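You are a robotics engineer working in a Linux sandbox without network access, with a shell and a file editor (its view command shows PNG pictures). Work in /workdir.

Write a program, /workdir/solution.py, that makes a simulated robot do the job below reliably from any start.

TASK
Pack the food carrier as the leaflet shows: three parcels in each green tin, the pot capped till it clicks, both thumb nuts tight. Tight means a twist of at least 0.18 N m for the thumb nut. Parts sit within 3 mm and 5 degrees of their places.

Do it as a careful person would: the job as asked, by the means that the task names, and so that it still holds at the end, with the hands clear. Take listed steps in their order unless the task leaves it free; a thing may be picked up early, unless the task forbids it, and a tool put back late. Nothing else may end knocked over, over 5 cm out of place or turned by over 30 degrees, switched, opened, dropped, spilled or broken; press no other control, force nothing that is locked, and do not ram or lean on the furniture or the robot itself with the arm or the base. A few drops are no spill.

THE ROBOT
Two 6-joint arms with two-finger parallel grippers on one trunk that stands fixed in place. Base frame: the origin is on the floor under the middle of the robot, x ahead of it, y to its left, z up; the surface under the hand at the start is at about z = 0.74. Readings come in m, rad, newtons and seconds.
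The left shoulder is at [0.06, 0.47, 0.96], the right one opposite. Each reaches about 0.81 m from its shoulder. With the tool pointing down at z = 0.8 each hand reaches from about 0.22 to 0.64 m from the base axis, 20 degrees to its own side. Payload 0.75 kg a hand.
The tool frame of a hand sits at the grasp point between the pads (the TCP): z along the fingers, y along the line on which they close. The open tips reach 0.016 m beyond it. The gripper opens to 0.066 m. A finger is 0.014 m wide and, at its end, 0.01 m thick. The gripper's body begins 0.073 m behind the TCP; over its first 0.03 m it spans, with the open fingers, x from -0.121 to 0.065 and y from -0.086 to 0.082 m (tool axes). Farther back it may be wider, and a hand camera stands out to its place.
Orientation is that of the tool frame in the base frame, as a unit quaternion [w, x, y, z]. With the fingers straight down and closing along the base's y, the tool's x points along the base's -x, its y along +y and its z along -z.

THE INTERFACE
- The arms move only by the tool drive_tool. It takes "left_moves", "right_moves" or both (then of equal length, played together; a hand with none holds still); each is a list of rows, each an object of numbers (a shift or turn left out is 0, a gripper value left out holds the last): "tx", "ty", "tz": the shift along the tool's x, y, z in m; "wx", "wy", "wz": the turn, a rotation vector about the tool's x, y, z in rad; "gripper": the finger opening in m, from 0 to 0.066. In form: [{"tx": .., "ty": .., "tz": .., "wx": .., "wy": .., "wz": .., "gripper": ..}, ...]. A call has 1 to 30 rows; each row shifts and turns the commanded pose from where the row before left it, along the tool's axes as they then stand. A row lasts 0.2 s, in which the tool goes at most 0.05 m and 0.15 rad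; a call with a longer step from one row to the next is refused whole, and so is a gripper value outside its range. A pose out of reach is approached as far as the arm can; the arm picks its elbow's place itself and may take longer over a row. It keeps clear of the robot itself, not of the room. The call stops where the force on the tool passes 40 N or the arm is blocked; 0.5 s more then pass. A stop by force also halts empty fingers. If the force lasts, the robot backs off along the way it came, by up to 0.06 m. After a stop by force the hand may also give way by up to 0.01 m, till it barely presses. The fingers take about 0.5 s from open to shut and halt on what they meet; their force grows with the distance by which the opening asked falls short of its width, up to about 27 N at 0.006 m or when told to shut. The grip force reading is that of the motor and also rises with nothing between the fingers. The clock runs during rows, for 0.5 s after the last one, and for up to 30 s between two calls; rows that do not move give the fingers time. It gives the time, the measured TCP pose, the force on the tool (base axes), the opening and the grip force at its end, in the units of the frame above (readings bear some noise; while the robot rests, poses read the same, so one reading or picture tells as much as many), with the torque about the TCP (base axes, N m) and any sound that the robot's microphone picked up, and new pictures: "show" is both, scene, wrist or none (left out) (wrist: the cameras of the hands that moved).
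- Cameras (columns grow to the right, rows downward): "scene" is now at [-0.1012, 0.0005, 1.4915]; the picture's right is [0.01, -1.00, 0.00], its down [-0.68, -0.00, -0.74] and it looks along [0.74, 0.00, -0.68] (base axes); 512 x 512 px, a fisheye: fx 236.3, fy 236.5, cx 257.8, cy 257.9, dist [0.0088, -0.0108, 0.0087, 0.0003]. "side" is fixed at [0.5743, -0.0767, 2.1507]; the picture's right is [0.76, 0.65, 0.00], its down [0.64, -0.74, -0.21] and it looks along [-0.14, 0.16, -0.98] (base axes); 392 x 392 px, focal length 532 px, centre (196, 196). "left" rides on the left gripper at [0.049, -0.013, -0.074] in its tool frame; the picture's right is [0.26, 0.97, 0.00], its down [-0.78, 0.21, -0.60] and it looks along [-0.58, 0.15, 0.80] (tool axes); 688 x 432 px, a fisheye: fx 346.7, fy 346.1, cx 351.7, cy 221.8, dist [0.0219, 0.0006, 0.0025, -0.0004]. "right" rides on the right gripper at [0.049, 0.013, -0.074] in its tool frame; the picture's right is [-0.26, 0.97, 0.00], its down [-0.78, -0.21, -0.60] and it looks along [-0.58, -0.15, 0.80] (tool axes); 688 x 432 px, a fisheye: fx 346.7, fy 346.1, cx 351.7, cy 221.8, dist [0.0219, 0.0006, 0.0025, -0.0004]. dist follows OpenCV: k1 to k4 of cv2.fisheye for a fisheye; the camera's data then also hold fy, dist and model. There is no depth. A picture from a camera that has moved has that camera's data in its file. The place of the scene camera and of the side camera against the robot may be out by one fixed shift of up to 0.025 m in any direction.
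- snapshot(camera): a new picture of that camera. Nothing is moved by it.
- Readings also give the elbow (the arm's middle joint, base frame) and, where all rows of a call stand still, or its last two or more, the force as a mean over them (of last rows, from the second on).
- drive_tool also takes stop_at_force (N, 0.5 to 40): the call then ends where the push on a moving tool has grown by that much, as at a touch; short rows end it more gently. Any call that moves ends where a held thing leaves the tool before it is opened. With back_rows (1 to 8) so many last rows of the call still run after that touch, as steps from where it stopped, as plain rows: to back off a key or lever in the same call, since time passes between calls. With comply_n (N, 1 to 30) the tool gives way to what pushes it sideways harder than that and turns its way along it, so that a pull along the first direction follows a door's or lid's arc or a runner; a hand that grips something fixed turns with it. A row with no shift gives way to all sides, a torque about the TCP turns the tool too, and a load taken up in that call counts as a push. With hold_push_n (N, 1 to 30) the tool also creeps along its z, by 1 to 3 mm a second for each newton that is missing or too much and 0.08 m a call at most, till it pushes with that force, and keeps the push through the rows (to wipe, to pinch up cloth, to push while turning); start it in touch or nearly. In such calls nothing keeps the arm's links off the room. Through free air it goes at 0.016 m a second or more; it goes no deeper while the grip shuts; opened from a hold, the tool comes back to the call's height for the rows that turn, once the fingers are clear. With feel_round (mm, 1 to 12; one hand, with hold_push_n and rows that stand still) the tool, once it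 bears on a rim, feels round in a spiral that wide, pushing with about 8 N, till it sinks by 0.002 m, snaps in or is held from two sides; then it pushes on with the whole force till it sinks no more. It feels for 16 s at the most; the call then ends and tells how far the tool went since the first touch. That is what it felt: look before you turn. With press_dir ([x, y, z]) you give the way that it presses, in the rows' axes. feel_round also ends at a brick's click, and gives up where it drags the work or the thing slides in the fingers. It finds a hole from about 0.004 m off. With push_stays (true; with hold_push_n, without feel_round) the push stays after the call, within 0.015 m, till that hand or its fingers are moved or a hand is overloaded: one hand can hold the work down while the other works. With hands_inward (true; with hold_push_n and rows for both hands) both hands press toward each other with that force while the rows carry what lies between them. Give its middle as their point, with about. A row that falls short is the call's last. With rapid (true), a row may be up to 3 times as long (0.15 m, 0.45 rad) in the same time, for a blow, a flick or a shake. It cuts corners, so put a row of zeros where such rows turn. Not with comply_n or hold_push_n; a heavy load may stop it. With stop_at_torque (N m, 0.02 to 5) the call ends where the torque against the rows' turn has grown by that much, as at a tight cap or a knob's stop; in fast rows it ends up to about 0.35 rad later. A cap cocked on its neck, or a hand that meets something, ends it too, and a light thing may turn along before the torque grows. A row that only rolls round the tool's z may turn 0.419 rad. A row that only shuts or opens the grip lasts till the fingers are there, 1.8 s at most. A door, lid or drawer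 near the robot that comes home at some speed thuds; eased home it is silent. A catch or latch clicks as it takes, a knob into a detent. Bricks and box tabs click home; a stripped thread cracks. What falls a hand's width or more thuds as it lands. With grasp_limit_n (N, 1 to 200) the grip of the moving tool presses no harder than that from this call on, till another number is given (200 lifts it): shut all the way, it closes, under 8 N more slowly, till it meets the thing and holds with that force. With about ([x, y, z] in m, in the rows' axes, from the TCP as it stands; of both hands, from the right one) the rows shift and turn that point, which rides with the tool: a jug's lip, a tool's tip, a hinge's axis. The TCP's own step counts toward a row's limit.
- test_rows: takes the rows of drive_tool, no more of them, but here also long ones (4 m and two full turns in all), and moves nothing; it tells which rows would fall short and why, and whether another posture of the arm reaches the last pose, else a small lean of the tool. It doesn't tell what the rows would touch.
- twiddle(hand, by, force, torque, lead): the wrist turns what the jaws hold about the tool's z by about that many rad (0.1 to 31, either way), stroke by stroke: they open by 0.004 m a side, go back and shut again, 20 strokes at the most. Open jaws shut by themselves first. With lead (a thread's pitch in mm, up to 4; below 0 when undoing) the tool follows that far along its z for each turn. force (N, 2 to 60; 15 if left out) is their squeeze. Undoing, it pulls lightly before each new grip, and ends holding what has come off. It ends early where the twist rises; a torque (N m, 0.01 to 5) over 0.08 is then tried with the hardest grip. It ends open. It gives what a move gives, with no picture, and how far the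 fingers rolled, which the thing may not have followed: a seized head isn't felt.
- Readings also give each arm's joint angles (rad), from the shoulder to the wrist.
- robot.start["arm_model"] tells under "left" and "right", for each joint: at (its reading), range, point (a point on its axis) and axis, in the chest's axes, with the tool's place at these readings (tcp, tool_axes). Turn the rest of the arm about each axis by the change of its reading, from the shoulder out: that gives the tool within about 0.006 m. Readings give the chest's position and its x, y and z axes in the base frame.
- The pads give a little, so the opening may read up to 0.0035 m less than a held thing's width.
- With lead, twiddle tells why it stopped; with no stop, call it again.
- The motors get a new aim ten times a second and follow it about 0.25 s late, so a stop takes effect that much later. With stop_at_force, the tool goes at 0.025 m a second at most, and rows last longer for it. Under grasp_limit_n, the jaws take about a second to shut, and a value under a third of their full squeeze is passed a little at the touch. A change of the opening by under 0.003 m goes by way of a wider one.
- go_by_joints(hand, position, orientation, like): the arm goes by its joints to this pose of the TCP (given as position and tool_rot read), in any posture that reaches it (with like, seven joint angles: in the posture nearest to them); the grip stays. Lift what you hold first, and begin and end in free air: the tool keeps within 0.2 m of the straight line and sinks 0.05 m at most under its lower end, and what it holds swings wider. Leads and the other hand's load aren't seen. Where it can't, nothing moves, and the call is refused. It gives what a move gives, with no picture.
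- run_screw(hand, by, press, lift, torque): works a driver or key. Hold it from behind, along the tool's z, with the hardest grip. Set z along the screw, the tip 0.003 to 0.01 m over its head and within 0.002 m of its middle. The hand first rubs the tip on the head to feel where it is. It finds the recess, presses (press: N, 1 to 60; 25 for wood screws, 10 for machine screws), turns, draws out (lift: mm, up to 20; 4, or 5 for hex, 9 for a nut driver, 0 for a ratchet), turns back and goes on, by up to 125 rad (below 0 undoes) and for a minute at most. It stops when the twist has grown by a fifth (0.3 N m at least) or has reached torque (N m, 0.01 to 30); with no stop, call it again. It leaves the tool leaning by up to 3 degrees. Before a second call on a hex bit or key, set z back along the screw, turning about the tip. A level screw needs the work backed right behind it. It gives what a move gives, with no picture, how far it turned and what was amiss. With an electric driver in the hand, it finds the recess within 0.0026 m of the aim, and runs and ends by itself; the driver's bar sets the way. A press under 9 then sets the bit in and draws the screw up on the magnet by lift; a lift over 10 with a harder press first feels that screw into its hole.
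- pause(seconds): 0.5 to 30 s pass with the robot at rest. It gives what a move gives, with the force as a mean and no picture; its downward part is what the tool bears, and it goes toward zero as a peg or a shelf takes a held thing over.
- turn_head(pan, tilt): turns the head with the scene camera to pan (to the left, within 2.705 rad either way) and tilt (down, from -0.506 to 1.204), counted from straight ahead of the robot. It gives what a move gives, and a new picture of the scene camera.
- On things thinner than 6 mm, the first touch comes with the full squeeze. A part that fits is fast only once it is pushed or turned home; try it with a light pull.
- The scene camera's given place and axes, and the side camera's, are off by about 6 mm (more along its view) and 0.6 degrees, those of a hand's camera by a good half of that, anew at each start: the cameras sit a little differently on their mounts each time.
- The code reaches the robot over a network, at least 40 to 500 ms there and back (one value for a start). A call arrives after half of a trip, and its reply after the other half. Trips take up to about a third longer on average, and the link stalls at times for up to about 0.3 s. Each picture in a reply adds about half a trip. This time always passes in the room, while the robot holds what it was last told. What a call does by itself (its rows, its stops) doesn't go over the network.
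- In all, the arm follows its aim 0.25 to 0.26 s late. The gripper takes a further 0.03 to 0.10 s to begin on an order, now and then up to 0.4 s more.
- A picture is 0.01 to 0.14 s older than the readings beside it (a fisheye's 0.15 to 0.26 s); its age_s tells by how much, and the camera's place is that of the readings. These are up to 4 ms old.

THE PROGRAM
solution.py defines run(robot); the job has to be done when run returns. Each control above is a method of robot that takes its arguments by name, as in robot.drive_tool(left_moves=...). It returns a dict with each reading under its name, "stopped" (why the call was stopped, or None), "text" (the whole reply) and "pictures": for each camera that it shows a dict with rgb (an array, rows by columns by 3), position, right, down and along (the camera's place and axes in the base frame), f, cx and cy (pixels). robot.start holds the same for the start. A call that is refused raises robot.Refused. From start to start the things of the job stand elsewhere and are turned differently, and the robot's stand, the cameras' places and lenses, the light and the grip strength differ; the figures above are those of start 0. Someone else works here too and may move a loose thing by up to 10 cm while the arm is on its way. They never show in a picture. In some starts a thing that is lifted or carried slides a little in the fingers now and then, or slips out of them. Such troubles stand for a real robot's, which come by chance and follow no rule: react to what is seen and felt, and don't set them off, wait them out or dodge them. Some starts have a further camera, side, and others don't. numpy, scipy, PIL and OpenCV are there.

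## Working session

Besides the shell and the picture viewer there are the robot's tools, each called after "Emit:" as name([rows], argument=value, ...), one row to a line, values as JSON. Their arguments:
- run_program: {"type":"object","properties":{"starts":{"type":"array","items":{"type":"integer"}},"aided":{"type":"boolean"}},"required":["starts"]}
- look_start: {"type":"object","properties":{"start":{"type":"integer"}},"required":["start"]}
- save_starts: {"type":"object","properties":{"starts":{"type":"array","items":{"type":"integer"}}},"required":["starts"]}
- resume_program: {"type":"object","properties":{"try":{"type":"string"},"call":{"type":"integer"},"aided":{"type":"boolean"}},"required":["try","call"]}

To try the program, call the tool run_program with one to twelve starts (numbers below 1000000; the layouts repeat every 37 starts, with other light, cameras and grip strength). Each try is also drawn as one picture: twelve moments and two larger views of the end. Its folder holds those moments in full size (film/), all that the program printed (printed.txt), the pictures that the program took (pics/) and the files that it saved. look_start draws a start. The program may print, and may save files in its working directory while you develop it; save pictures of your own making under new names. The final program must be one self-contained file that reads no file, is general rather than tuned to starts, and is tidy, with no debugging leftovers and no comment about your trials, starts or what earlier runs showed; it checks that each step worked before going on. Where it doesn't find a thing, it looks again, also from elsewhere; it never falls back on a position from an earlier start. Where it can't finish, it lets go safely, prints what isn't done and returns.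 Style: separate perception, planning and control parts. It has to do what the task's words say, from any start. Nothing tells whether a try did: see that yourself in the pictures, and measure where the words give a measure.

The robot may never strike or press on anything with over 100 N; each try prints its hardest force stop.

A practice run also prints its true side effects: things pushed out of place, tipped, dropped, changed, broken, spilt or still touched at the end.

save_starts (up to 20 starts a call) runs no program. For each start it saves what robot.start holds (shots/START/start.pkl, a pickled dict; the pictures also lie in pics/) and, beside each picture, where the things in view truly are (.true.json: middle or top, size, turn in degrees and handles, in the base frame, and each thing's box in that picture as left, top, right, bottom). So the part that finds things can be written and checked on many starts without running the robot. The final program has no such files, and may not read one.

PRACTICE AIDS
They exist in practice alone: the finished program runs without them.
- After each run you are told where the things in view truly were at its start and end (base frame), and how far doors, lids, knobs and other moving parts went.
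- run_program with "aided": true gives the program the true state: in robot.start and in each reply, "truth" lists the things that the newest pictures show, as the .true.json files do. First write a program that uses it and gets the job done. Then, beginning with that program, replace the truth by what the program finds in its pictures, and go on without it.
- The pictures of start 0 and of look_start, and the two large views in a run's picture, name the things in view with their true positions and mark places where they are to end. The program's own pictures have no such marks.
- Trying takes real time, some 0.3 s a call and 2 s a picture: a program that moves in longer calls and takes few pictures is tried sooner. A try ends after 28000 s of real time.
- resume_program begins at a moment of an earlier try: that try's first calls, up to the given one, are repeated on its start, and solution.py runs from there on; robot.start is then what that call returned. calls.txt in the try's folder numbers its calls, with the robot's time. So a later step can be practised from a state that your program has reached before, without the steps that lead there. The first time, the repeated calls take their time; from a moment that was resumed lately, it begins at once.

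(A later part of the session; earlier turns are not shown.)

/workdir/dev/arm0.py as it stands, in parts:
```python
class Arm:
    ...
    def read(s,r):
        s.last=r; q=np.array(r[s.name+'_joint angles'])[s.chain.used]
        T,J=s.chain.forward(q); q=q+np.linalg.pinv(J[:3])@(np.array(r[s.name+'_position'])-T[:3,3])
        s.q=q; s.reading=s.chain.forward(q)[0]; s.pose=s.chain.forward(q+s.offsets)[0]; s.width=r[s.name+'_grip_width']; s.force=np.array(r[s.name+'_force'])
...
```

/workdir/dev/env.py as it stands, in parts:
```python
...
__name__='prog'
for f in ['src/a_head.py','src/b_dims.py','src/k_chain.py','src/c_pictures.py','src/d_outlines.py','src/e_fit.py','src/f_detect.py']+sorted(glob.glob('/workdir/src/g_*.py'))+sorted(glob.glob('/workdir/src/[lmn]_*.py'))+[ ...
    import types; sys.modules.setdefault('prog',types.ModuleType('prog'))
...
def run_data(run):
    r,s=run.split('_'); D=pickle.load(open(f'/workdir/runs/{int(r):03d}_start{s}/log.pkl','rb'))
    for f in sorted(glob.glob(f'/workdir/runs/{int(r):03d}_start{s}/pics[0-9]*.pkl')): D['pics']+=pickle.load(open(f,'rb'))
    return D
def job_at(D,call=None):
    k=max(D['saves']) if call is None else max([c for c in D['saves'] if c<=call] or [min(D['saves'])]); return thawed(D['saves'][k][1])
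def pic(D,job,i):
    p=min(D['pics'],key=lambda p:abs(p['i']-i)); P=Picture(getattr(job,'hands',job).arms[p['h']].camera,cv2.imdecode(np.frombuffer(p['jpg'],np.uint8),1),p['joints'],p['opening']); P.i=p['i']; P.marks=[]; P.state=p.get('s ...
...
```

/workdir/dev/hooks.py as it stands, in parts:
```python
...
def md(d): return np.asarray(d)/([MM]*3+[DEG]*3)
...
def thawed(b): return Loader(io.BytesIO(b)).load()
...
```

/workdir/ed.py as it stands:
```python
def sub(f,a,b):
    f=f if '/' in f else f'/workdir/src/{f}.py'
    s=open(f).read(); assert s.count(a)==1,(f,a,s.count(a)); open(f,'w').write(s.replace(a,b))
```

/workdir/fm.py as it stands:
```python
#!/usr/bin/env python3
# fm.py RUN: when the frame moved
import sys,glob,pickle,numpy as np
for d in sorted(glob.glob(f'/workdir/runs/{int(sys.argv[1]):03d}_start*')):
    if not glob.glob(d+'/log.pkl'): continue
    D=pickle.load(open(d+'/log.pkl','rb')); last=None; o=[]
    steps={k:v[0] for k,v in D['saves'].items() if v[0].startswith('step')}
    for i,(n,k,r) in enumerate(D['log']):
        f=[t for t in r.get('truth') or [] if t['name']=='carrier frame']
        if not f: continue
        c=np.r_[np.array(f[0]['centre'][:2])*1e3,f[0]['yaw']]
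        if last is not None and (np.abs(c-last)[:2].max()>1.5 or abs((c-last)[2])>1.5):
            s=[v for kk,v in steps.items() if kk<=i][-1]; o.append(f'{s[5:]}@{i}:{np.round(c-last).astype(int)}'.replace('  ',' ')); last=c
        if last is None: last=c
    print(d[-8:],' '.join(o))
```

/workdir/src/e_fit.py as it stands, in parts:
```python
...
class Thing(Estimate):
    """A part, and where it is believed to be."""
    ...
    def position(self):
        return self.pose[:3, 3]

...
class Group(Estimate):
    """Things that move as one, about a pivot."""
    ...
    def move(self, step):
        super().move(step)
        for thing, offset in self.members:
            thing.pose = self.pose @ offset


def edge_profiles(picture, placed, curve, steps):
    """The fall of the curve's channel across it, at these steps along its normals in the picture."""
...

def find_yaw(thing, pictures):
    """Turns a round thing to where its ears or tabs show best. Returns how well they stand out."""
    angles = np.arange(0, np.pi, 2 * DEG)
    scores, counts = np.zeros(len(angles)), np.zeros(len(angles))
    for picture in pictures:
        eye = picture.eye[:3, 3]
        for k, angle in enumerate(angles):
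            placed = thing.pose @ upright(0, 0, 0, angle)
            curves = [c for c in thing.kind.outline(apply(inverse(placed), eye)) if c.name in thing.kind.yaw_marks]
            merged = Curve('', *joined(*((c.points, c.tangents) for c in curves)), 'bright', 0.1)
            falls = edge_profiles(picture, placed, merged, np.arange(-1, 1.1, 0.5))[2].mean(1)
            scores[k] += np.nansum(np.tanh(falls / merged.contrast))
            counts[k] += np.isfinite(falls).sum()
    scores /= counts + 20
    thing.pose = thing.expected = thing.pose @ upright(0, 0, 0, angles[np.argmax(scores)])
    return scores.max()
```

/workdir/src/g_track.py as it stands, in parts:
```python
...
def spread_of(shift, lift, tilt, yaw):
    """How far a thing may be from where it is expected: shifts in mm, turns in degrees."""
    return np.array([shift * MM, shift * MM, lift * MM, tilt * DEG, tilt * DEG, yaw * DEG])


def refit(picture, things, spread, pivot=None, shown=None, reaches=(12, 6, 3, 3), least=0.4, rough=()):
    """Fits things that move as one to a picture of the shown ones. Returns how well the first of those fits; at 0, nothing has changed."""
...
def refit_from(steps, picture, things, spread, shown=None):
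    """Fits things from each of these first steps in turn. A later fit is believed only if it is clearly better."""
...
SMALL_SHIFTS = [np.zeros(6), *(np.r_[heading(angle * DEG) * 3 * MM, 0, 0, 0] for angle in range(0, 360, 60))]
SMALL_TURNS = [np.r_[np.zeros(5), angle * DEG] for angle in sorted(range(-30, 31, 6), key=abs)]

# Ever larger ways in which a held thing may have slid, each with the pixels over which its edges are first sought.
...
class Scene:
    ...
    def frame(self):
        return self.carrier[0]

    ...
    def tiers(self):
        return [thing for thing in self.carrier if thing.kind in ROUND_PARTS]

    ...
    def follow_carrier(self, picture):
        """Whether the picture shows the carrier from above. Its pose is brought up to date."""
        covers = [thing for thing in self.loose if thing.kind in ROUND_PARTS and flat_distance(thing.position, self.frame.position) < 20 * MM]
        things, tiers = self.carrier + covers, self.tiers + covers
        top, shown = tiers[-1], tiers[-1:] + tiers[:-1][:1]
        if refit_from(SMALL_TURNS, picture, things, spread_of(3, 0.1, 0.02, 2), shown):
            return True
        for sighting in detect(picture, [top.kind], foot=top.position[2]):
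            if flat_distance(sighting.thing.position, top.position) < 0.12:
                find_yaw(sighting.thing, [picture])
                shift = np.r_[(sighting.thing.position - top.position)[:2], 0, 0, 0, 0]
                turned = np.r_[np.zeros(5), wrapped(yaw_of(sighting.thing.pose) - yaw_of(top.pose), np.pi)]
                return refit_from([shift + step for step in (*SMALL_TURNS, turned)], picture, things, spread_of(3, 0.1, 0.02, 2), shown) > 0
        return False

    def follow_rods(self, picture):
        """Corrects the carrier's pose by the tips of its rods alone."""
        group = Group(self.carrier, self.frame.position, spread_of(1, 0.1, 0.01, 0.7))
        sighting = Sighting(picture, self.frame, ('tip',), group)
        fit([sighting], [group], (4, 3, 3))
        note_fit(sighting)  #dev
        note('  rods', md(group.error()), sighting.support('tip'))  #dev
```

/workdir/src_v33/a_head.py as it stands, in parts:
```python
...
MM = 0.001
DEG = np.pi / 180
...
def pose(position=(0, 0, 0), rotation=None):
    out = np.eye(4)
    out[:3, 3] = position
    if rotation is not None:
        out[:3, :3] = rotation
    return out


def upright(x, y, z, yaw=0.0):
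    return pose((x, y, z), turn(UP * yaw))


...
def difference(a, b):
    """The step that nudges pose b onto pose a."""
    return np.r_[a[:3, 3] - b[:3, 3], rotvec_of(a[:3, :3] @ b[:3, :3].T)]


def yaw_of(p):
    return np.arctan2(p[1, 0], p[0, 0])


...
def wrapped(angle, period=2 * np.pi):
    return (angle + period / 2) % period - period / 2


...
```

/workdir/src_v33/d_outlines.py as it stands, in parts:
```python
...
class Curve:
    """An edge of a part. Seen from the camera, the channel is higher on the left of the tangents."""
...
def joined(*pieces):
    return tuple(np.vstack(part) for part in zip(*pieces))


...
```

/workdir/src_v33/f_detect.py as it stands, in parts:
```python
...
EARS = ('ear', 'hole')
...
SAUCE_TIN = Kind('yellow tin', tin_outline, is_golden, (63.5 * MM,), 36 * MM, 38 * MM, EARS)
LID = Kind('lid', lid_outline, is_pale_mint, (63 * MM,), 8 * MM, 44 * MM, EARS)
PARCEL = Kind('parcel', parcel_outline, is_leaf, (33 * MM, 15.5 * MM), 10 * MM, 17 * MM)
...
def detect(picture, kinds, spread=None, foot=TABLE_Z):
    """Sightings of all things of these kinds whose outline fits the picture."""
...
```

```bash
cd /workdir; python3 - <<'E'
from ed import sub
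s=open('src/g_track.py').read()
a=s.index("        if refit_from(SMALL_TURNS, picture"); b=s.index("\n    def follow_rods")
s=s[:a]+'''        spread = spread_of(3, 0.1, 0.02, 2)
        if not refit(picture, things, spread, shown=shown):
            shifts = [(sighting.thing.position - top.position) * (1, 1, 0) for sighting in detect(picture, [top.kind], foot=top.position[2])]
            if not refit_from([np.r_[shift, 0, 0, 0] for shift in shifts if np.linalg.norm(shift) < 0.12], picture, things, spread, shown):
                return False
        turned = wrapped(best_turn(top, [picture]), np.pi)
        if abs(turned) > 3 * DEG:
            refit_from([np.zeros(6), np.r_[np.zeros(5), turned]], picture, things, spread, shown)
        return True
'''+s[b:]
s=s.replace("SMALL_TURNS = [np.r_[np.zeros(5), angle * DEG] for angle in sorted(range(-30, 31, 6), key=abs)]\n","")
open('src/g_track.py','w').write(s)
s=open('src/e_fit.py').read()
a=s.index("def find_yaw")
s=s[:a]+'''def best_turn(thing, pictures):
    """By how much a round thing has to be turned for its ears, tabs or handle to show best."""
    angles = np.arange(0, np.pi, 2 * DEG)
    scores, counts = np.zeros(len(angles)), np.zeros(len(angles))
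    for picture, (k, angle) in itertools.product(pictures, enumerate(angles)):
        trial = Thing(thing.kind, thing.pose @ upright(0, 0, 0, angle))
        curves = trial.curves(picture, thing.kind.yaw_marks)
        for channel, contrast in {(curve.channel, curve.contrast) for curve in curves}:
            merged = Curve('', *joined(*((curve.points, curve.tangents) for curve in curves if curve.channel == channel)), channel, contrast)
            falls = edge_profiles(picture, trial.pose, merged, np.arange(-1, 1.1, 0.5))[2].mean(1)
            scores[k] += np.nansum(np.tanh(falls / contrast))
            counts[k] += np.isfinite(falls).sum()
    return angles[np.argmax(scores / (counts + 20))]


def find_yaw(thing, pictures):
    thing.pose = thing.expected = thing.pose @ upright(0, 0, 0, best_turn(thing, pictures))
'''
open('src/e_fit.py','w').write(s)
sub('f_detect',"8 * MM, 44 * MM, EARS)","8 * MM, 44 * MM, (*EARS, 'handle'))")
E
grep -n "find_yaw" src/*.py | cut -c1-120
cat > /tmp/t.py <<'E'
exec(open('/workdir/dev/env.py').read())
D=run_data('34_323'); job=job_at(D,881); sc=job.scene
sc.follow_carrier(pic(D,job,885))
t=time.time(); print(sc.follow_carrier(pic(D,job,927)),sc.frame.position*1e3,yaw_of(sc.frame.pose)/DEG,time.time()-t)
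# every inspection of some runs, with the carrier put off by a shift and a turn
import re
rng=np.random.default_rng(0)
for run in ('34_323','34_303','34_298','33_241'):
    D=run_data(run); r,s=run.split('_'); N=open(f'/workdir/runs/0{r}_start{s}/notes.txt').read().split('\n'); out=[]
    for l in N:
        m=re.match(r' *(\d+) frame frame \[(.*?)\] yaw (\S+)',l)
        if not m or run=='34_323' and int(m[1])>900: continue
        i=int(m[1]); later=[c for c in D['saves'] if c>=i]
        if not later or min(later)!=i: continue
        job=thawed(D['saves'][i][1]); sc=job.scene; P=pic(D,job,i); f0=sc.frame.pose.copy()
        own=wrapped(best_turn(sc.tiers[-1],[P]),np.pi)/DEG
        Group(sc.carrier,sc.frame.position,None).move(np.r_[rng.normal(0,8*MM,2),0,0,0,rng.choice([-1,1])*rng.uniform(4,25)*DEG])
        ok=sc.follow_carrier(P); e=md(difference(sc.frame.pose,f0)); out.append(f"{sc.tiers[-1].kind.name[0]}{own:.0f}/{np.hypot(*e[:2]):.1f}/{e[5]:.1f}"+('' if ok else '!'))
    print(run,*out)
E
export OMP_NUM_THREADS=1 OPENBLAS_NUM_THREADS=1; python3 /tmp/t.py
```

```text
src/e_fit.py:191:def find_yaw(thing, pictures):
src/g_chart.py:124:                find_yaw(thing, [sighting.picture for sighting in sightings if sighting.thing is thin
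src/g_track.py:168:                find_yaw(thing, [picture])
True [368.  220.4 740.2] 93.06123395825564 1.2439768314361572
34_323 f0/0.0/-0.0 g0/0.0/0.0 g0/0.0/0.0 g0/0.0/-0.0 g0/0.0/-0.0 g0/0.0/0.0 g0/0.0/-0.0 g0/0.0/0.0 g0/0.0/0.0 y0/0.0/-0.0 y0/0.0/0.0 y0/0.0/0.0 l0/0.0/0.0 l0/0.0/-2.7
34_303 f0/0.0/-0.0 g0/0.0/-0.0 g0/0.0/-0.0 g0/0.0/0.0 g0/0.0/0.0 g0/0.0/0.0 g0/0.0/-0.0 g0/0.0/0.0 g0/0.0/0.0 y0/0.0/0.0 y0/0.0/0.0 y0/0.0/-0.0 l0/0.0/0.0 l0/0.0/-0.0
34_298 f0/0.0/-0.0 g0/0.0/-0.0 g0/0.0/0.0 g0/0.0/0.1 g0/0.0/-0.0 g0/0.0/-0.0 g0/0.0/0.0 g0/0.0/0.0 g0/0.0/-0.0 y0/0.0/0.0 y0/0.0/-0.0 y0/0.0/0.0 l0/0.0/0.0 l0/0.0/0.0
33_241 f0/0.0/0.0 g0/0.0/0.0 g0/0.0/0.0 g0/0.0/0.0 g0/0.0/0.0 g0/0.0/0.0 g0/0.0/0.0 g0/0.0/-0.0 g0/0.0/0.0 y0/0.0/0.0 y0/0.0/0.0 y0/0.0/-0.0 l0/0.0/-0.0 l0/0.0/-0.0
```

```bash
cd /workdir && ls && cat bx.sh && cat final.py && wc -l src/*.py && free -m && df -h /workdir | tail -1
```

```text
bx.sh
dev
ed.py
final.py
fm.py
mk.py
mont.py
nf.py
pics
ps.py
pv.py
rs.py
runs
shots
sm.py
solution.py
src
src_v23
src_v27
src_v33
start0
stats.py
v
#!/bin/bash
cd /workdir; cat src/a_head.py src/b_dims.py src/k_chain.py src/c_pictures.py src/d_outlines.py src/e_fit.py src/f_detect.py src/g_*.py $(ls src/l_*.py src/m_*.py src/n_*.py 2>/dev/null) dev/hooks.py "$@" > solution.py; python3 -c "import ast;ast.parse(open('/workdir/solution.py').read())"
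#!/usr/bin/env python3
# builds the final solution.py and lists names that are never used
import glob,re,ast,collections
files=['src/a_head.py','src/b_dims.py','src/k_chain.py','src/c_pictures.py','src/d_outlines.py','src/e_fit.py','src/f_detect.py']+sorted(glob.glob('src/g_*.py'))+sorted(glob.glob('src/[lmn]_*.py'))
s=''.join(l for f in files for l in open(f) if not l.rstrip().endswith('#dev'))
s=re.sub(r'\n{4,}','\n\n\n',s).rstrip()+'\n'
assert not re.search(r'\bnote|checkpoint|TRIALS|#dev|truth|open\(',s)
t=ast.parse(s); used=collections.Counter(); defined=set()
for n in ast.walk(t):
    if isinstance(n,ast.Name): (defined.add(n.id) if isinstance(n.ctx,ast.Store) else used.update([n.id]))
    if isinstance(n,ast.Attribute): (defined.add(n.attr) if isinstance(n.ctx,ast.Store) else used.update([n.attr]))
    if isinstance(n,(ast.FunctionDef,ast.ClassDef)): defined.add(n.name)
    if isinstance(n,ast.alias): defined.add(n.asname or n.name)
    if isinstance(n,ast.FunctionDef):
        loads={m.id for m in ast.walk(n) if isinstance(m,ast.Name) and isinstance(m.ctx,ast.Load)}
        for x in {a.arg for a in n.args.args}|{m.id for m in ast.walk(n) if isinstance(m,ast.Name) and isinstance(m.ctx,ast.Store)}:
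            if x not in loads and x not in('_','self'): print('unused in',n.name,x)
print('never used:',sorted(d for d in defined if not used[d]))
open('solution.py','w').write(s); print(s.count('\n'),'lines; longest',max(map(len,s.split('\n'))), 'over 150:',sum(len(l)>150 for l in s.split('\n')))
   108 src/a_head.py
    42 src/b_dims.py
   138 src/c_pictures.py
   160 src/d_outlines.py
   192 src/e_fit.py
   135 src/f_detect.py
   126 src/g_chart.py
    82 src/g_ground.py
   207 src/g_track.py
    76 src/k_chain.py
   249 src/l_plan.py
   198 src/l_room.py
   158 src/m_arm.py
   376 src/n_handle.py
   100 src/n_handle2.py
   281 src/n_job.py
  2628 total
               total        used        free      shared  buff/cache   available
Mem:            3987         353        3079          13         784        3633
Swap:              0           0           0
/dev/vda        252G  6.4G   75G   8% /
```

```bash
cd /workdir && ./bx.sh && wc -l solution.py && cat dev/hooks.py && for k in 0 5 6 10 12 28 29 31 32 33 34 36; do echo -n "$((370+k)) "; done
```

```text
2697 solution.py

# ---- development hooks
import pickle, io, base64, zlib, time, traceback
np.set_printoptions(precision=1,suppress=True,linewidth=220)
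class Dev: robot=None; lines=[]; pictures=[]; base=0; saves={}; t0=0; chunk=0
class Logged:
    def __init__(s,robot): s._r=robot; s.start=robot.start; s.Refused=robot.Refused; s.log=[('start',{},robot.start)]
    def __getattr__(s,name):
        f=getattr(s._r,name)
        def g(**kw):
            r=f(**kw); s.log.append((name,kw,{k:v for k,v in r.items() if k!='pictures'})); return r
        return g
def calls(): return Dev.base+len(Dev.robot.log)-1 if Dev.robot else 0
def note(*a): Dev.lines.append(f'{calls():3d} '+' '.join(f'{x:.2f}' if isinstance(x,float) else str(x) for x in a))
def md(d): return np.asarray(d)/([MM]*3+[DEG]*3)
def note_move(a):
    extra=[l[:200] for l in odd_lines(a.text) if not l.startswith('stop')]
    note(' ',a.name[0],'p',a.pose[:3,3]*1e3,'e',md(difference(a.pose,a.aimed)),'F',a.force,'w',a.opening*1e3,a.stopped or '',*extra)
def note_picture(p):
    if len(Dev.pictures)>=40: flush()
    p.i=calls(); p.marks=[]; p.state=[]; Dev.pictures.append(p)
def flush():
    pics=[dict(i=p.i,h='left' if p.camera.chain.shoulder[1]>0 else 'right',jpg=cv2.imencode('.png',p.rgb)[1].tobytes(),joints=p.joints,opening=p.opening,marks=p.marks,state=p.state,white=p.white) for p in Dev.pictures]
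    pickle.dump(pics,open(f'pics{Dev.chunk}.pkl','wb')); Dev.chunk+=1; Dev.pictures=[]
    import resource; note('rss',resource.getrusage(0).ru_maxrss//1024); open('notes.txt','w').write('\n'.join(Dev.lines)+'\n')
def note_fit(*sightings):
    for s in sightings:
        if getattr(s.picture,'state',None) is not None and s.thing: s.picture.state.append((s.thing.kind.name,s.thing.pose.copy()))
        if hasattr(s.picture,'marks'): s.picture.marks.append((s.picture.project(apply(s.placed,s.points)),(s.weights>0.25)&(np.abs(s.misses())<1.5),s.visible))
def truth_of(kind,near):
    names={'carrier frame':FRAME,'ribbed tin':GREEN_TIN,'sauce tin':SAUCE_TIN,'carrier lid':LID,'steamed leaf parcel':PARCEL,'chilli paste pot':POT,'pot cap':CAP,'thumb nut':NUT}
    T=[r['truth'] for n,k,r in Dev.robot.log if r.get('truth')]
    c=[t for t in (T[-1] if T else []) if names.get(t['name']) is kind and np.linalg.norm(np.subtract(t['centre'],near))<0.09]
    return min(c,key=lambda t:np.linalg.norm(np.subtract(t['centre'],near))) if c else None
def note_thing(tag,th,*more):
    c=apply(th.pose,(0,0,th.kind.height/2)); t=truth_of(th.kind,c)
    e='' if t is None else f"err {(c-t['centre'])*1e3} yaw {wrapped(yaw_of(th.pose)/DEG-t['yaw'],180):.1f} truetilt {t['tilt']}"
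    note(tag,th.kind.name,th.position*1e3,f'yaw {yaw_of(th.pose)/DEG:.1f} tilt {tilt_of(th.pose)/DEG:.1f}',e,*more)
class Saver(pickle.Pickler):
    def persistent_id(s,o):
        if isinstance(o,type) and globals().get(o.__name__) is o and o.__module__==Dev.__module__: return ('g',o.__name__)
        if isinstance(o,Kind): return ('k',o.name)
        if isinstance(o,Logged): return ('r','')
        if isinstance(o,Picture): return ('n','')
    def reducer_override(s,o):
        if type(o).__module__==Dev.__module__ and not isinstance(o,type) and hasattr(o,'__dict__'): return object.__new__,(type(o),),o.__dict__
        return NotImplemented
class Loader(pickle.Unpickler):
    def persistent_load(s,p): return {'g':lambda:globals()[p[1]],'k':lambda:[k for k in KINDS if k.name==p[1]][0],'r':lambda:Dev.robot,'n':lambda:None}[p[0]]()
def frozen(o):
    b=io.BytesIO(); Saver(b).dump(o); return b.getvalue()
def thawed(b): return Loader(io.BytesIO(b)).load()
def checkpoint(name,job):
    Dev.saves[calls()]=(name,frozen(job)); note('== checkpoint',name,'t',Dev.robot.log[-1][2].get('time_s',''),'cpu',time.process_time()-Dev.t0)
def dump():
    flush()
    pickle.dump(dict(pics=[],saves=Dev.saves,log=[(n,k,{a:b for a,b in r.items() if a!='pictures'}) for n,k,r in Dev.robot.log],base=Dev.base),open('log.pkl','wb'))
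real_run=globals().get('run')
def run(robot):
    Dev.robot=Logged(robot); Dev.t0=time.process_time()
    try: (globals().get('body') or real_run)(Dev.robot)
    except Exception: note(traceback.format_exc()); print(calls(),[l for l in Dev.lines if 'checkpoint' in l][-1:],traceback.format_exc().splitlines()[-1])
    finally: dump()
def odd_lines(text):
    import re
    return [l for l in text.split('\n') if not re.match(r'(left|right)_(pos|tool|force|wrist|grip|finger|joint|elbow|mean)|time_s|chest|head pan|.*joints allow',l)]
def truths(*names):
    T=[r['truth'] for n,k,r in Dev.robot.log if r.get('truth')]
    return ' '.join(f"{t['name'][-3:]}{[round(x*1e3) for x in t['centre']]}y{t['yaw']:.0f}t{t['tilt']}" for t in (T[-1] if T else []) if t['name'] in names and t['centre'][2]>0.8)
370 375 376 380 382 398 399 401 402 403 404 406 
```

Emit:
run_program(starts=[370,375,376,380,382,398], aided=true)

```text
start 370: the program ran to its end; ended at 1716 s after 948 calls; force stops 0; side effects: none; picture: runs/035_start370/film.png
truly, at the start (base frame, m): carrier frame middle [0.296, 0.281, 0.809], turned -85.0 degrees; ribbed tin middle [0.272, 0.543, 0.759], turned -92.0 degrees; steamed leaf parcel middle [0.254, 0.042, 0.753], turned -117.0 degrees; steamed leaf parcel middle [0.344, 0.043, 0.753], turned 21.0 degrees; steamed leaf parcel middle [0.514, -0.208, 0.749], turned 55.0 degrees; ribbed tin middle [0.51, 0.54, 0.759], turned -168.0 degrees; steamed leaf parcel middle [0.433, -0.254, 0.749], turned -77.0 degrees; steamed leaf parcel middle [0.262, -0.232, 0.749], turned -134.0 degrees; steamed leaf parcel middle [0.523, -0.105, 0.749], turned 131.0 degrees; sauce tin middle [0.464, 0.313, 0.759], turned -90.0 degrees; chilli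 paste pot middle [0.617, -0.115, 0.753], turned -65.0 degrees; carrier lid middle [0.486, 0.075, 0.762], turned -90.0 degrees; pot cap middle [0.315, -0.14, 0.745], turned -17.0 degrees; thumb nut middle [0.412, -0.138, 0.748], turned 94.0 degrees; thumb nut middle [0.442, -0.092, 0.748], turned -108.0 degrees; parcel tray middle [0.293, 0.043, 0.745], turned -95.0 degrees
truly, at the end (base frame, m): carrier frame middle [0.294, 0.284, 0.809], turned -86.0 degrees; ribbed tin middle [0.294, 0.283, 0.766], turned -86.0 degrees; steamed leaf parcel middle [0.328, 0.285, 0.76], turned 94.0 degrees; steamed leaf parcel middle [0.294, 0.283, 0.76], turned 94.0 degrees; steamed leaf parcel middle [0.327, 0.286, 0.798], turned 94.0 degrees; ribbed tin middle [0.293, 0.284, 0.804], turned -86.0 degrees; steamed leaf parcel middle [0.26, 0.283, 0.798], turned -86.0 degrees; steamed leaf parcel middle [0.294, 0.283, 0.798], turned 94.0 degrees; steamed leaf parcel middle [0.259, 0.28, 0.76], turned 92.0 degrees; sauce tin middle [0.294, 0.284, 0.842], turned -86.0 degrees; chilli paste pot middle [0.295, 0.284, 0.84], turned -31.0 degrees; carrier lid middle [0.294, 0.283, 0.883], turned 94.0 degrees; pot cap middle [0.295, 0.284, 0.851], turned 177.0 degrees; thumb nut middle [0.289, 0.362, 0.874], turned -42.0 degrees; thumb nut middle [0.299, 0.205, 0.874], turned 53.0 degrees; press cradle middle [0.3, -0.39, 0.748], turned -90.0 degrees
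The carrier is packed: the cap has clicked and both thumb nuts are tight.

start 375: the program ran to its end; ended at 1648 s after 949 calls; force stops 0; side effects: none; picture: runs/035_start375/film.png
truly, at the start (base frame, m): carrier frame middle [0.327, 0.251, 0.809], turned -80.0 degrees; ribbed tin middle [0.347, 0.475, 0.759], turned -81.0 degrees; steamed leaf parcel middle [0.501, -0.113, 0.749], turned -26.0 degrees; steamed leaf parcel middle [0.35, -0.276, 0.749], turned 42.0 degrees; steamed leaf parcel middle [0.375, 0.015, 0.753], turned 174.0 degrees; ribbed tin middle [0.59, 0.52, 0.759], turned -73.0 degrees; steamed leaf parcel middle [0.396, -0.071, 0.753], turned 58.0 degrees; steamed leaf parcel middle [0.433, -0.309, 0.749], turned -47.0 degrees; steamed leaf parcel middle [0.573, -0.284, 0.749], turned -13.0 degrees; sauce tin middle [0.507, 0.237, 0.759], turned -85.0 degrees; chilli paste pot middle [0.436, -0.195, 0.753], turned 17.0 degrees; carrier lid middle [0.536, 0.025, 0.762], turned -90.0 degrees; pot cap middle [0.311, -0.181, 0.745], turned 169.0 degrees; thumb nut middle [0.651, -0.089, 0.748], turned -89.0 degrees; thumb nut middle [0.435, 0.114, 0.748], turned 6.0 degrees; parcel tray middle [0.349, -0.02, 0.745], turned -90.0 degrees
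truly, at the end (base frame, m): carrier frame middle [0.324, 0.253, 0.809], turned -82.0 degrees; ribbed tin middle [0.323, 0.252, 0.766], turned -82.0 degrees; steamed leaf parcel middle [0.29, 0.249, 0.76], turned -82.0 degrees; steamed leaf parcel middle [0.324, 0.252, 0.798], turned -82.0 degrees; steamed leaf parcel middle [0.323, 0.252, 0.76], turned 98.0 degrees; ribbed tin middle [0.323, 0.253, 0.804], turned -82.0 degrees; steamed leaf parcel middle [0.357, 0.257, 0.76], turned -83.0 degrees; steamed leaf parcel middle [0.357, 0.258, 0.798], turned -83.0 degrees; steamed leaf parcel middle [0.289, 0.249, 0.798], turned -82.0 degrees; sauce tin middle [0.324, 0.253, 0.842], turned -82.0 degrees; chilli paste pot middle [0.323, 0.253, 0.84], turned 128.0 degrees; carrier lid middle [0.324, 0.253, 0.883], turned 98.0 degrees; pot cap middle [0.323, 0.253, 0.851], turned -145.0 degrees; thumb nut middle [0.313, 0.331, 0.874], turned -45.0 degrees; thumb nut middle [0.334, 0.175, 0.874], turned 28.0 degrees; press cradle middle [0.35, -0.44, 0.748], turned -90.0 degrees
The carrier is packed: the cap has clicked and both thumb nuts are tight.

start 376: the program ran to its end; ended at 1600 s after 934 calls; force stops 0; side effects: none; picture: runs/035_start376/film.png
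truly, at the start (base frame, m): carrier frame middle [0.302, 0.295, 0.809], turned -96.0 degrees; ribbed tin middle [0.301, 0.558, 0.759], turned -88.0 degrees; steamed leaf parcel middle [0.28, 0.087, 0.753], turned -22.0 degrees; steamed leaf parcel middle [0.262, 0.154, 0.749], turned 172.0 degrees; steamed leaf parcel middle [0.359, 0.077, 0.753], turned -88.0 degrees; ribbed tin middle [0.579, 0.569, 0.759], turned -10.0 degrees; steamed leaf parcel middle [0.394, -0.228, 0.749], turned -45.0 degrees; steamed leaf parcel middle [0.335, -0.026, 0.753], turned -7.0 degrees; steamed leaf parcel middle [0.612, -0.115, 0.749], turned 138.0 degrees; sauce tin middle [0.464, 0.295, 0.759], turned -90.0 degrees; chilli paste pot middle [0.519, -0.079, 0.753], turned -125.0 degrees; carrier lid middle [0.483, 0.084, 0.762], turned -90.0 degrees; pot cap middle [0.345, -0.129, 0.745], turned -90.0 degrees; thumb nut middle [0.414, -0.158, 0.748], turned -55.0 degrees; thumb nut middle [0.27, -0.107, 0.748], turned -169.0 degrees; parcel tray middle [0.299, 0.03, 0.745], turned -90.0 degrees
truly, at the end (base frame, m): carrier frame middle [0.298, 0.298, 0.809], turned -97.0 degrees; ribbed tin middle [0.297, 0.298, 0.766], turned -97.0 degrees; steamed leaf parcel middle [0.332, 0.293, 0.76], turned -97.0 degrees; steamed leaf parcel middle [0.297, 0.298, 0.76], turned -97.0 degrees; steamed leaf parcel middle [0.263, 0.302, 0.76], turned -97.0 degrees; ribbed tin middle [0.299, 0.298, 0.804], turned 83.0 degrees; steamed leaf parcel middle [0.333, 0.294, 0.798], turned -97.0 degrees; steamed leaf parcel middle [0.299, 0.297, 0.798], turned 84.0 degrees; steamed leaf parcel middle [0.264, 0.301, 0.798], turned -97.0 degrees; sauce tin middle [0.298, 0.298, 0.842],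 turned 83.0 degrees; chilli paste pot middle [0.299, 0.298, 0.84], turned -158.0 degrees; carrier lid middle [0.298, 0.297, 0.883], turned -97.0 degrees; pot cap middle [0.299, 0.298, 0.851], turned -135.0 degrees; thumb nut middle [0.307, 0.376, 0.874], turned 146.0 degrees; thumb nut middle [0.288, 0.219, 0.874], turned 111.0 degrees; press cradle middle [0.3, -0.39, 0.748], turned -90.0 degrees
The carrier is packed: the cap has clicked and both thumb nuts are tight.

start 380: the program ran to its end; ended at 953 s after 481 calls; force stops 0; side effects: none; picture: runs/035_start380/film.png
truly, at the start (base frame, m): carrier frame middle [0.375, 0.319, 0.809], turned -88.0 degrees; ribbed tin middle [0.409, 0.57, 0.759], turned -90.0 degrees; steamed leaf parcel middle [0.334, 0.113, 0.753], turned -94.0 degrees; steamed leaf parcel middle [0.393, 0.106, 0.753], turned -101.0 degrees; steamed leaf parcel middle [0.453, 0.099, 0.753], turned -95.0 degrees; ribbed tin middle [0.615, 0.61, 0.759], turned -112.0 degrees; steamed leaf parcel middle [0.356, 0.02, 0.753], turned 43.0 degrees; steamed leaf parcel middle [0.542, -0.031, 0.749], turned -12.0 degrees; steamed leaf parcel middle [0.641, -0.037, 0.749], turned -85.0 degrees; sauce tin middle [0.565, 0.352, 0.759], turned -88.0 degrees; chilli paste pot middle [0.342, -0.109, 0.753], turned 10.0 degrees; carrier lid middle [0.586, 0.125, 0.762], turned -90.0 degrees; pot cap middle [0.503, -0.148, 0.745], turned 22.0 degrees; thumb nut middle [0.657, -0.163, 0.748], turned -70.0 degrees; thumb nut middle [0.469, -0.217, 0.748], turned 156.0 degrees; noodle dish middle [0.364, -0.49, 0.754], turned -90.0 degrees
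truly, at the end (base frame, m): carrier frame middle [0.376, 0.319, 0.809], turned -88.0 degrees; ribbed tin middle [0.375, 0.319, 0.766], turned -88.0 degrees; steamed leaf parcel middle [0.375, 0.319, 0.76], turned 92.0 degrees; steamed leaf parcel middle [0.409, 0.32, 0.76], turned -88.0 degrees; steamed leaf parcel middle [0.34, 0.318, 0.76], turned -88.0 degrees; ribbed tin middle [0.377, 0.319, 0.804], turned -88.0 degrees; steamed leaf parcel middle [0.377, 0.318, 0.798], turned -88.0 degrees; steamed leaf parcel middle [0.411, 0.321, 0.798], turned 92.0 degrees; steamed leaf parcel middle [0.645, -0.034, 0.749], turned -84.0 degrees; sauce tin middle [0.565, 0.352, 0.759], turned -88.0 degrees; chilli paste pot middle [0.342, -0.109, 0.753], turned 10.0 degrees; carrier lid middle [0.586, 0.125, 0.762], turned -90.0 degrees; pot cap middle [0.503, -0.148, 0.745], turned 22.0 degrees; thumb nut middle [0.657, -0.163, 0.748], turned -70.0 degrees; thumb nut middle [0.469, -0.217, 0.748], turned 156.0 degrees; press cradle middle [0.4, -0.34, 0.748], turned -90.0 degrees
Stopped, since the right arm has no smooth way there. Not done: a parcel in its third lane, the yellow tin, the pot, the cap, the lid, the first thumb nut, a look at the carrier, the second thumb nut, tightening the first nut, tightening the second nut.

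start 382: the program ran to its end; ended at 1896 s after 1093 calls; force stops 0; side effects: none; picture: runs/035_start382/film.png
truly, at the start (base frame, m): carrier frame middle [0.364, 0.193, 0.809], turned 94.0 degrees; ribbed tin middle [0.387, 0.412, 0.759], turned -90.0 degrees; steamed leaf parcel middle [0.339, 0.027, 0.753], turned -87.0 degrees; steamed leaf parcel middle [0.403, 0.015, 0.753], turned -103.0 degrees; steamed leaf parcel middle [0.459, 0.027, 0.753], turned -88.0 degrees; ribbed tin middle [0.636, 0.541, 0.759], turned 37.0 degrees; steamed leaf parcel middle [0.322, -0.169, 0.749], turned -152.0 degrees; steamed leaf parcel middle [0.327, -0.252, 0.749], turned -121.0 degrees; steamed leaf parcel middle [0.459, -0.067, 0.753], turned -92.0 degrees; sauce tin middle [0.564, 0.253, 0.759], turned -94.0 degrees; chilli paste pot middle [0.429, -0.262, 0.753], turned -84.0 degrees; carrier lid middle [0.583, 0.042, 0.762], turned -90.0 degrees; pot cap middle [0.45, -0.177, 0.745], turned 144.0 degrees; thumb nut middle [0.534, -0.118, 0.748], turned -52.0 degrees; thumb nut middle [0.542, -0.188, 0.748], turned 111.0 degrees; parcel tray middle [0.399, -0.02, 0.745], turned -90.0 degrees
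truly, at the end (base frame, m): carrier frame middle [0.348, 0.193, 0.809], turned 87.0 degrees; ribbed tin middle [0.349, 0.193, 0.766], turned 87.0 degrees; steamed leaf parcel middle [0.348, 0.193, 0.76], turned -93.0 degrees; steamed leaf parcel middle [0.315, 0.195, 0.76], turned -92.0 degrees; steamed leaf parcel middle [0.383, 0.19, 0.76], turned -93.0 degrees; ribbed tin middle [0.348, 0.193, 0.804], turned 87.0 degrees; steamed leaf parcel middle [0.381, 0.192, 0.798], turned 87.0 degrees; steamed leaf parcel middle [0.313, 0.196, 0.798], turned 87.0 degrees; steamed leaf parcel middle [0.348, 0.192, 0.798], turned 88.0 degrees; sauce tin middle [0.348, 0.193, 0.842], turned -93.0 degrees; chilli paste pot middle [0.347, 0.193, 0.84], turned 161.0 degrees; carrier lid middle [0.348, 0.193, 0.883], turned -93.0 degrees; pot cap middle [0.347, 0.193, 0.851], turned 129.0 degrees; thumb nut middle [0.345, 0.114, 0.874], turned -168.0 degrees; thumb nut middle [0.352, 0.272, 0.874], turned 106.0 degrees; press cradle middle [0.4, -0.44, 0.748], turned -90.0 degrees
The carrier is packed: the cap has clicked and both thumb nuts are tight.

start 398: the program ran to its end; ended at 1861 s after 1008 calls; force stops 0; side effects: none; picture: runs/035_start398/film.png
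truly, at the start (base frame, m): carrier frame middle [0.341, 0.141, 0.809], turned -104.0 degrees; ribbed tin middle [0.324, 0.386, 0.759], turned -90.0 degrees; steamed leaf parcel middle [0.355, 0.001, 0.749], turned 1.0 degrees; steamed leaf parcel middle [0.349, -0.073, 0.753], turned -94.0 degrees; steamed leaf parcel middle [0.599, -0.212, 0.749], turned -161.0 degrees; ribbed tin middle [0.509, 0.366, 0.759], turned 97.0 degrees; steamed leaf parcel middle [0.403, -0.1, 0.753], turned -88.0 degrees; steamed leaf parcel middle [0.655, -0.302, 0.749], turned -180.0 degrees; steamed leaf parcel middle [0.296, -0.268, 0.749], turned -3.0 degrees; sauce tin middle [0.515, 0.138, 0.759], turned -91.0 degrees; chilli paste pot middle [0.487, -0.215, 0.753], turned 0.0 degrees; carrier lid middle [0.536, -0.075, 0.762], turned -90.0 degrees; pot cap middle [0.539, -0.324, 0.745], turned -141.0 degrees; thumb nut middle [0.312, -0.322, 0.748], turned 75.0 degrees; thumb nut middle [0.3, -0.4, 0.748], turned -114.0 degrees; parcel tray middle [0.349, -0.12, 0.745], turned -90.0 degrees
truly, at the end (base frame, m): carrier frame middle [0.335, 0.139, 0.809], turned -108.0 degrees; ribbed tin middle [0.336, 0.139, 0.766], turned 72.0 degrees; steamed leaf parcel middle [0.335, 0.138, 0.76], turned -108.0 degrees; steamed leaf parcel middle [0.303, 0.149, 0.76], turned -108.0 degrees; steamed leaf parcel middle [0.367, 0.129, 0.798], turned -108.0 degrees; ribbed tin middle [0.334, 0.14, 0.804], turned 72.0 degrees; steamed leaf parcel middle [0.368, 0.129, 0.76], turned -107.0 degrees; steamed leaf parcel middle [0.302, 0.151, 0.798], turned 72.0 degrees; steamed leaf parcel middle [0.334, 0.14, 0.798], turned -108.0 degrees; sauce tin middle [0.334, 0.14, 0.842],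 turned 72.0 degrees; chilli paste pot middle [0.335, 0.14, 0.84], turned 120.0 degrees; carrier lid middle [0.335, 0.14, 0.883], turned -108.0 degrees; pot cap middle [0.335, 0.14, 0.851], turned 136.0 degrees; thumb nut middle [0.311, 0.064, 0.874], turned -109.0 degrees; thumb nut middle [0.359, 0.215, 0.874], turned 67.0 degrees; flower stamp middle [0.294, 0.645, 0.748], turned -90.0 degrees
The carrier is packed: the cap has clicked and both thumb nuts are tight.
```

```bash
cd /workdir && ./sm.py 035 | cut -c1-220 | head -80; ./fm.py 035 | cut -c1-200; grep -h rss runs/035*/notes.txt | sort -k3 -n | tail -3; tail -40 runs/035_start380/notes.txt | cut -c1-220
```

```text
== 035_start370 949 calls; pulls 0 slides 0 rethread 0
    360 TROUBLE the parcel has slipped out of the fingers
    584 TROUBLE the lid has slipped out of the fingers
    frame moved 4mm -1deg; 1.0 0.0 0.6 1.0 2.4 1.4
== 035_start375 950 calls; pulls 0 slides 0 rethread 0
    frame moved 4mm -2deg; 2.5 0.0 0.7 1.4 0.7 1.1
== 035_start376 935 calls; pulls 1 slides 1 rethread 0
    340 TROUBLE the parcel is not where it was
    frame moved 5mm -1deg; 0.8 0.0 0.8 0.8 1.0 1.3
== 035_start380 482 calls; pulls 7 slides 0 rethread -2
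    354 TROUBLE the right arm has no smooth way there
    374 TROUBLE the right arm has no smooth way there
    394 TROUBLE the right arm has no smooth way there
    415 TROUBLE the right arm has no smooth way there
    437 TROUBLE the right arm has no smooth way there
    457 TROUBLE the right arm has no smooth way there
    477 TROUBLE the right arm has no smooth way there
    frame moved 1mm 0deg; 425.1 0.0 1.0 0.2 1.0 1.3
== 035_start382 1094 calls; pulls 0 slides 1 rethread 2
    465 TROUBLE the yellow tin has turned in the fingers
    frame moved 16mm -7deg; 1.0 1.0 1.5 2.1 1.2 1.0
== 035_start398 1009 calls; pulls 0 slides 0 rethread 0
    frame moved 6mm -4deg; 1.4 0.9 1.5 0.3 1.3 0.0
start370 15@781:[ 1 1 -2] 15@822:[-2 2 1]
start375 15@741:[ 1 0 -2] 15@774:[0 2 1] 15@802:[-1 3 1] 16@871:[-1 -2 -1] 16@897:[-2 -1 -2]
start376 3@164:[3 0 1] 4@213:[-2 0 0] 13@676:[-2 -1 -2] 15@797:[-2 2 0] 15@819:[0 2 1]
start380 
start382 13@734:[-2 -1 -2] 13@744:[-2 -2 -2] 13@757:[-1 -2 -1] 13@767:[-2 -1 -2] 13@779:[-1 -2 -1] 13@786:[-2 0 -2] 15@891:[-1 1 2] 15@898:[ 1 2 -1] 15@909:[0 4 0] 15@920:[-1 2 1] 15@933:[ 1 3 -1] 16@
start398 13@737:[-2 -1 -1] 13@751:[-1 -1 -2] 13@761:[-2 -1 -1]
1093 rss 272
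854 rss 273
934 rss 273
449 test ok
450   r p [581.6 -86.5 821.5] e [ 2.   1.1  4.5 -0.2 -0.3 -0.2] F [ 0.4 -0.2  4.2] w 66.00 
451   fit parcel [ 0.6  1.2 -0.  -0.   0.   0.8] support 0.64 1.00
451 seen parcel [645.  -30.8 739.7] yaw 96.3 tilt 0.1 err [ 2.   4.2 -0.8] yaw 0.3 truetilt 0
452   r p [581.5 -86.7 819.4] e [-0.1 -0.2 -2.1  0.  -0.  -0. ] F [3.4 2.6 3.5] w 0.10 
453 test ok
454 test ok
455   r p [639.5 -34.9 801.8] e [ 0.2  0.2 -0.5  0.1  0.   0. ] F [-8.9 -7.3  4. ] w 0.10 
456   r p [638.9 -34.5 781.4] e [-0.5  0.6 -0.9 -0.   0.1 -0. ] F [-17.2 -14.6   6. ] w 0.10 
457   r p [640.2 -33.4 773.3] e [ 0.9  1.7  4.   0.2 -0.1  0.1] F [-18.2 -12.9   7.9] w 0.10 
457 TROUBLE the right arm has no smooth way there
458   r p [640.3 -33.3 773.4] e [ 1.   1.8  4.1  0.3 -0.2  0.1] F [-16.3 -12.8   7.6] w 0.10 
459   r p [638.8 -33.5 820.6] e [-1.5 -0.1 -2.8 -0.2  0.1  0.4] F [23.  18.4 -7.8] w 0.10 
460   r p [638.7 -34.8 820.1] e [-1.6 -1.4 -3.3 -0.4  0.3  0.1] F [20.  15.8 -7.3] w 65.90 
461 test ok
462 test ok
463 test ok
464   r p [ 554.3 -106.7  923.1] e [-0.9 -1.2 -2.   0.  -0.   0.1] F [3.1 3.9 4.6] w 65.90 
465   fit parcel [ 0.4  0.2 -0.2 -0.1 -0.   0.3] support 0.98 0.98
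465 found parcel [645.4 -31.1 739.8] yaw 96.1 tilt 0.1 err [ 1.4  2.9 -0.7] yaw 0.1 truetilt 0
466   r p [ 554.1 -107.   919.6] e [-0.2 -0.4 -3.5 -0.2  0.2  0. ] F [-3.8 -3.8 -0.1] w 0.10 
467 test ok
467 pull parcel right [-95.8 -72.3   0. ]
468   r p [ 554.1 -107.1  919.4] e [-0.2 -0.5 -3.7 -0.2  0.2 -0. ] F [-4.4 -2.6 -0.1] w 66.00 
469 test ok
470   r p [576.8 -91.9 809.7] e [ 1.1 -1.3  0.4 -0.5  0.1  0.1] F [0.7 1.1 3.9] w 66.00 
471   fit parcel [ 0.2  0.5 -0.  -0.   0.  -0.9] support 0.58 0.93
471 seen parcel [645.7 -30.5 739.7] yaw 95.2 tilt 0.1 err [ 1.7  3.5 -0.8] yaw -0.8 truetilt 0
472   r p [575.8 -92.5 806.3] e [-1.  -0.6 -3.5  0.2  0.2 -0.2] F [-6.2 -4.4  2.8] w 0.00 
473 test ok
474 test ok
475   r p [641.3 -33.8 803.1] e [ 1.3  1.   0.8  0.5 -0.1 -0.3] F [-10.3  -8.    6.1] w 0.00 
476   r p [639.6 -34.9 780. ] e [-0.5 -0.1 -2.3 -0.2 -0.1  0.3] F [-5.1 -3.4  3.2] w 0.00 
477   r p [640.9 -34.3 773.1] e [ 0.9  0.5  3.8  0.5 -0.2 -0.3] F [-6.9 -5.1  5.4] w 0.00 
477 TROUBLE the right arm has no smooth way there
478   r p [640.9 -34.2 773. ] e [ 0.9  0.6  3.7  0.5 -0.2 -0.3] F [-7.3 -6.1  5.5] w 0.00 
479   r p [638.7 -35.4 816.6] e [-2.2 -1.2 -6.4 -0.7  0.9  0.1] F [ 8.1  6.5 -7.9] w 0.00 
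480 test ok
481   r p [ 297.8 -351.  1031.4] e [-2.2 -1.   1.4 -0.  -0.3  0.2] F [-1.3 -0.1 -0.1] w 0.00 
481 rss 248
```

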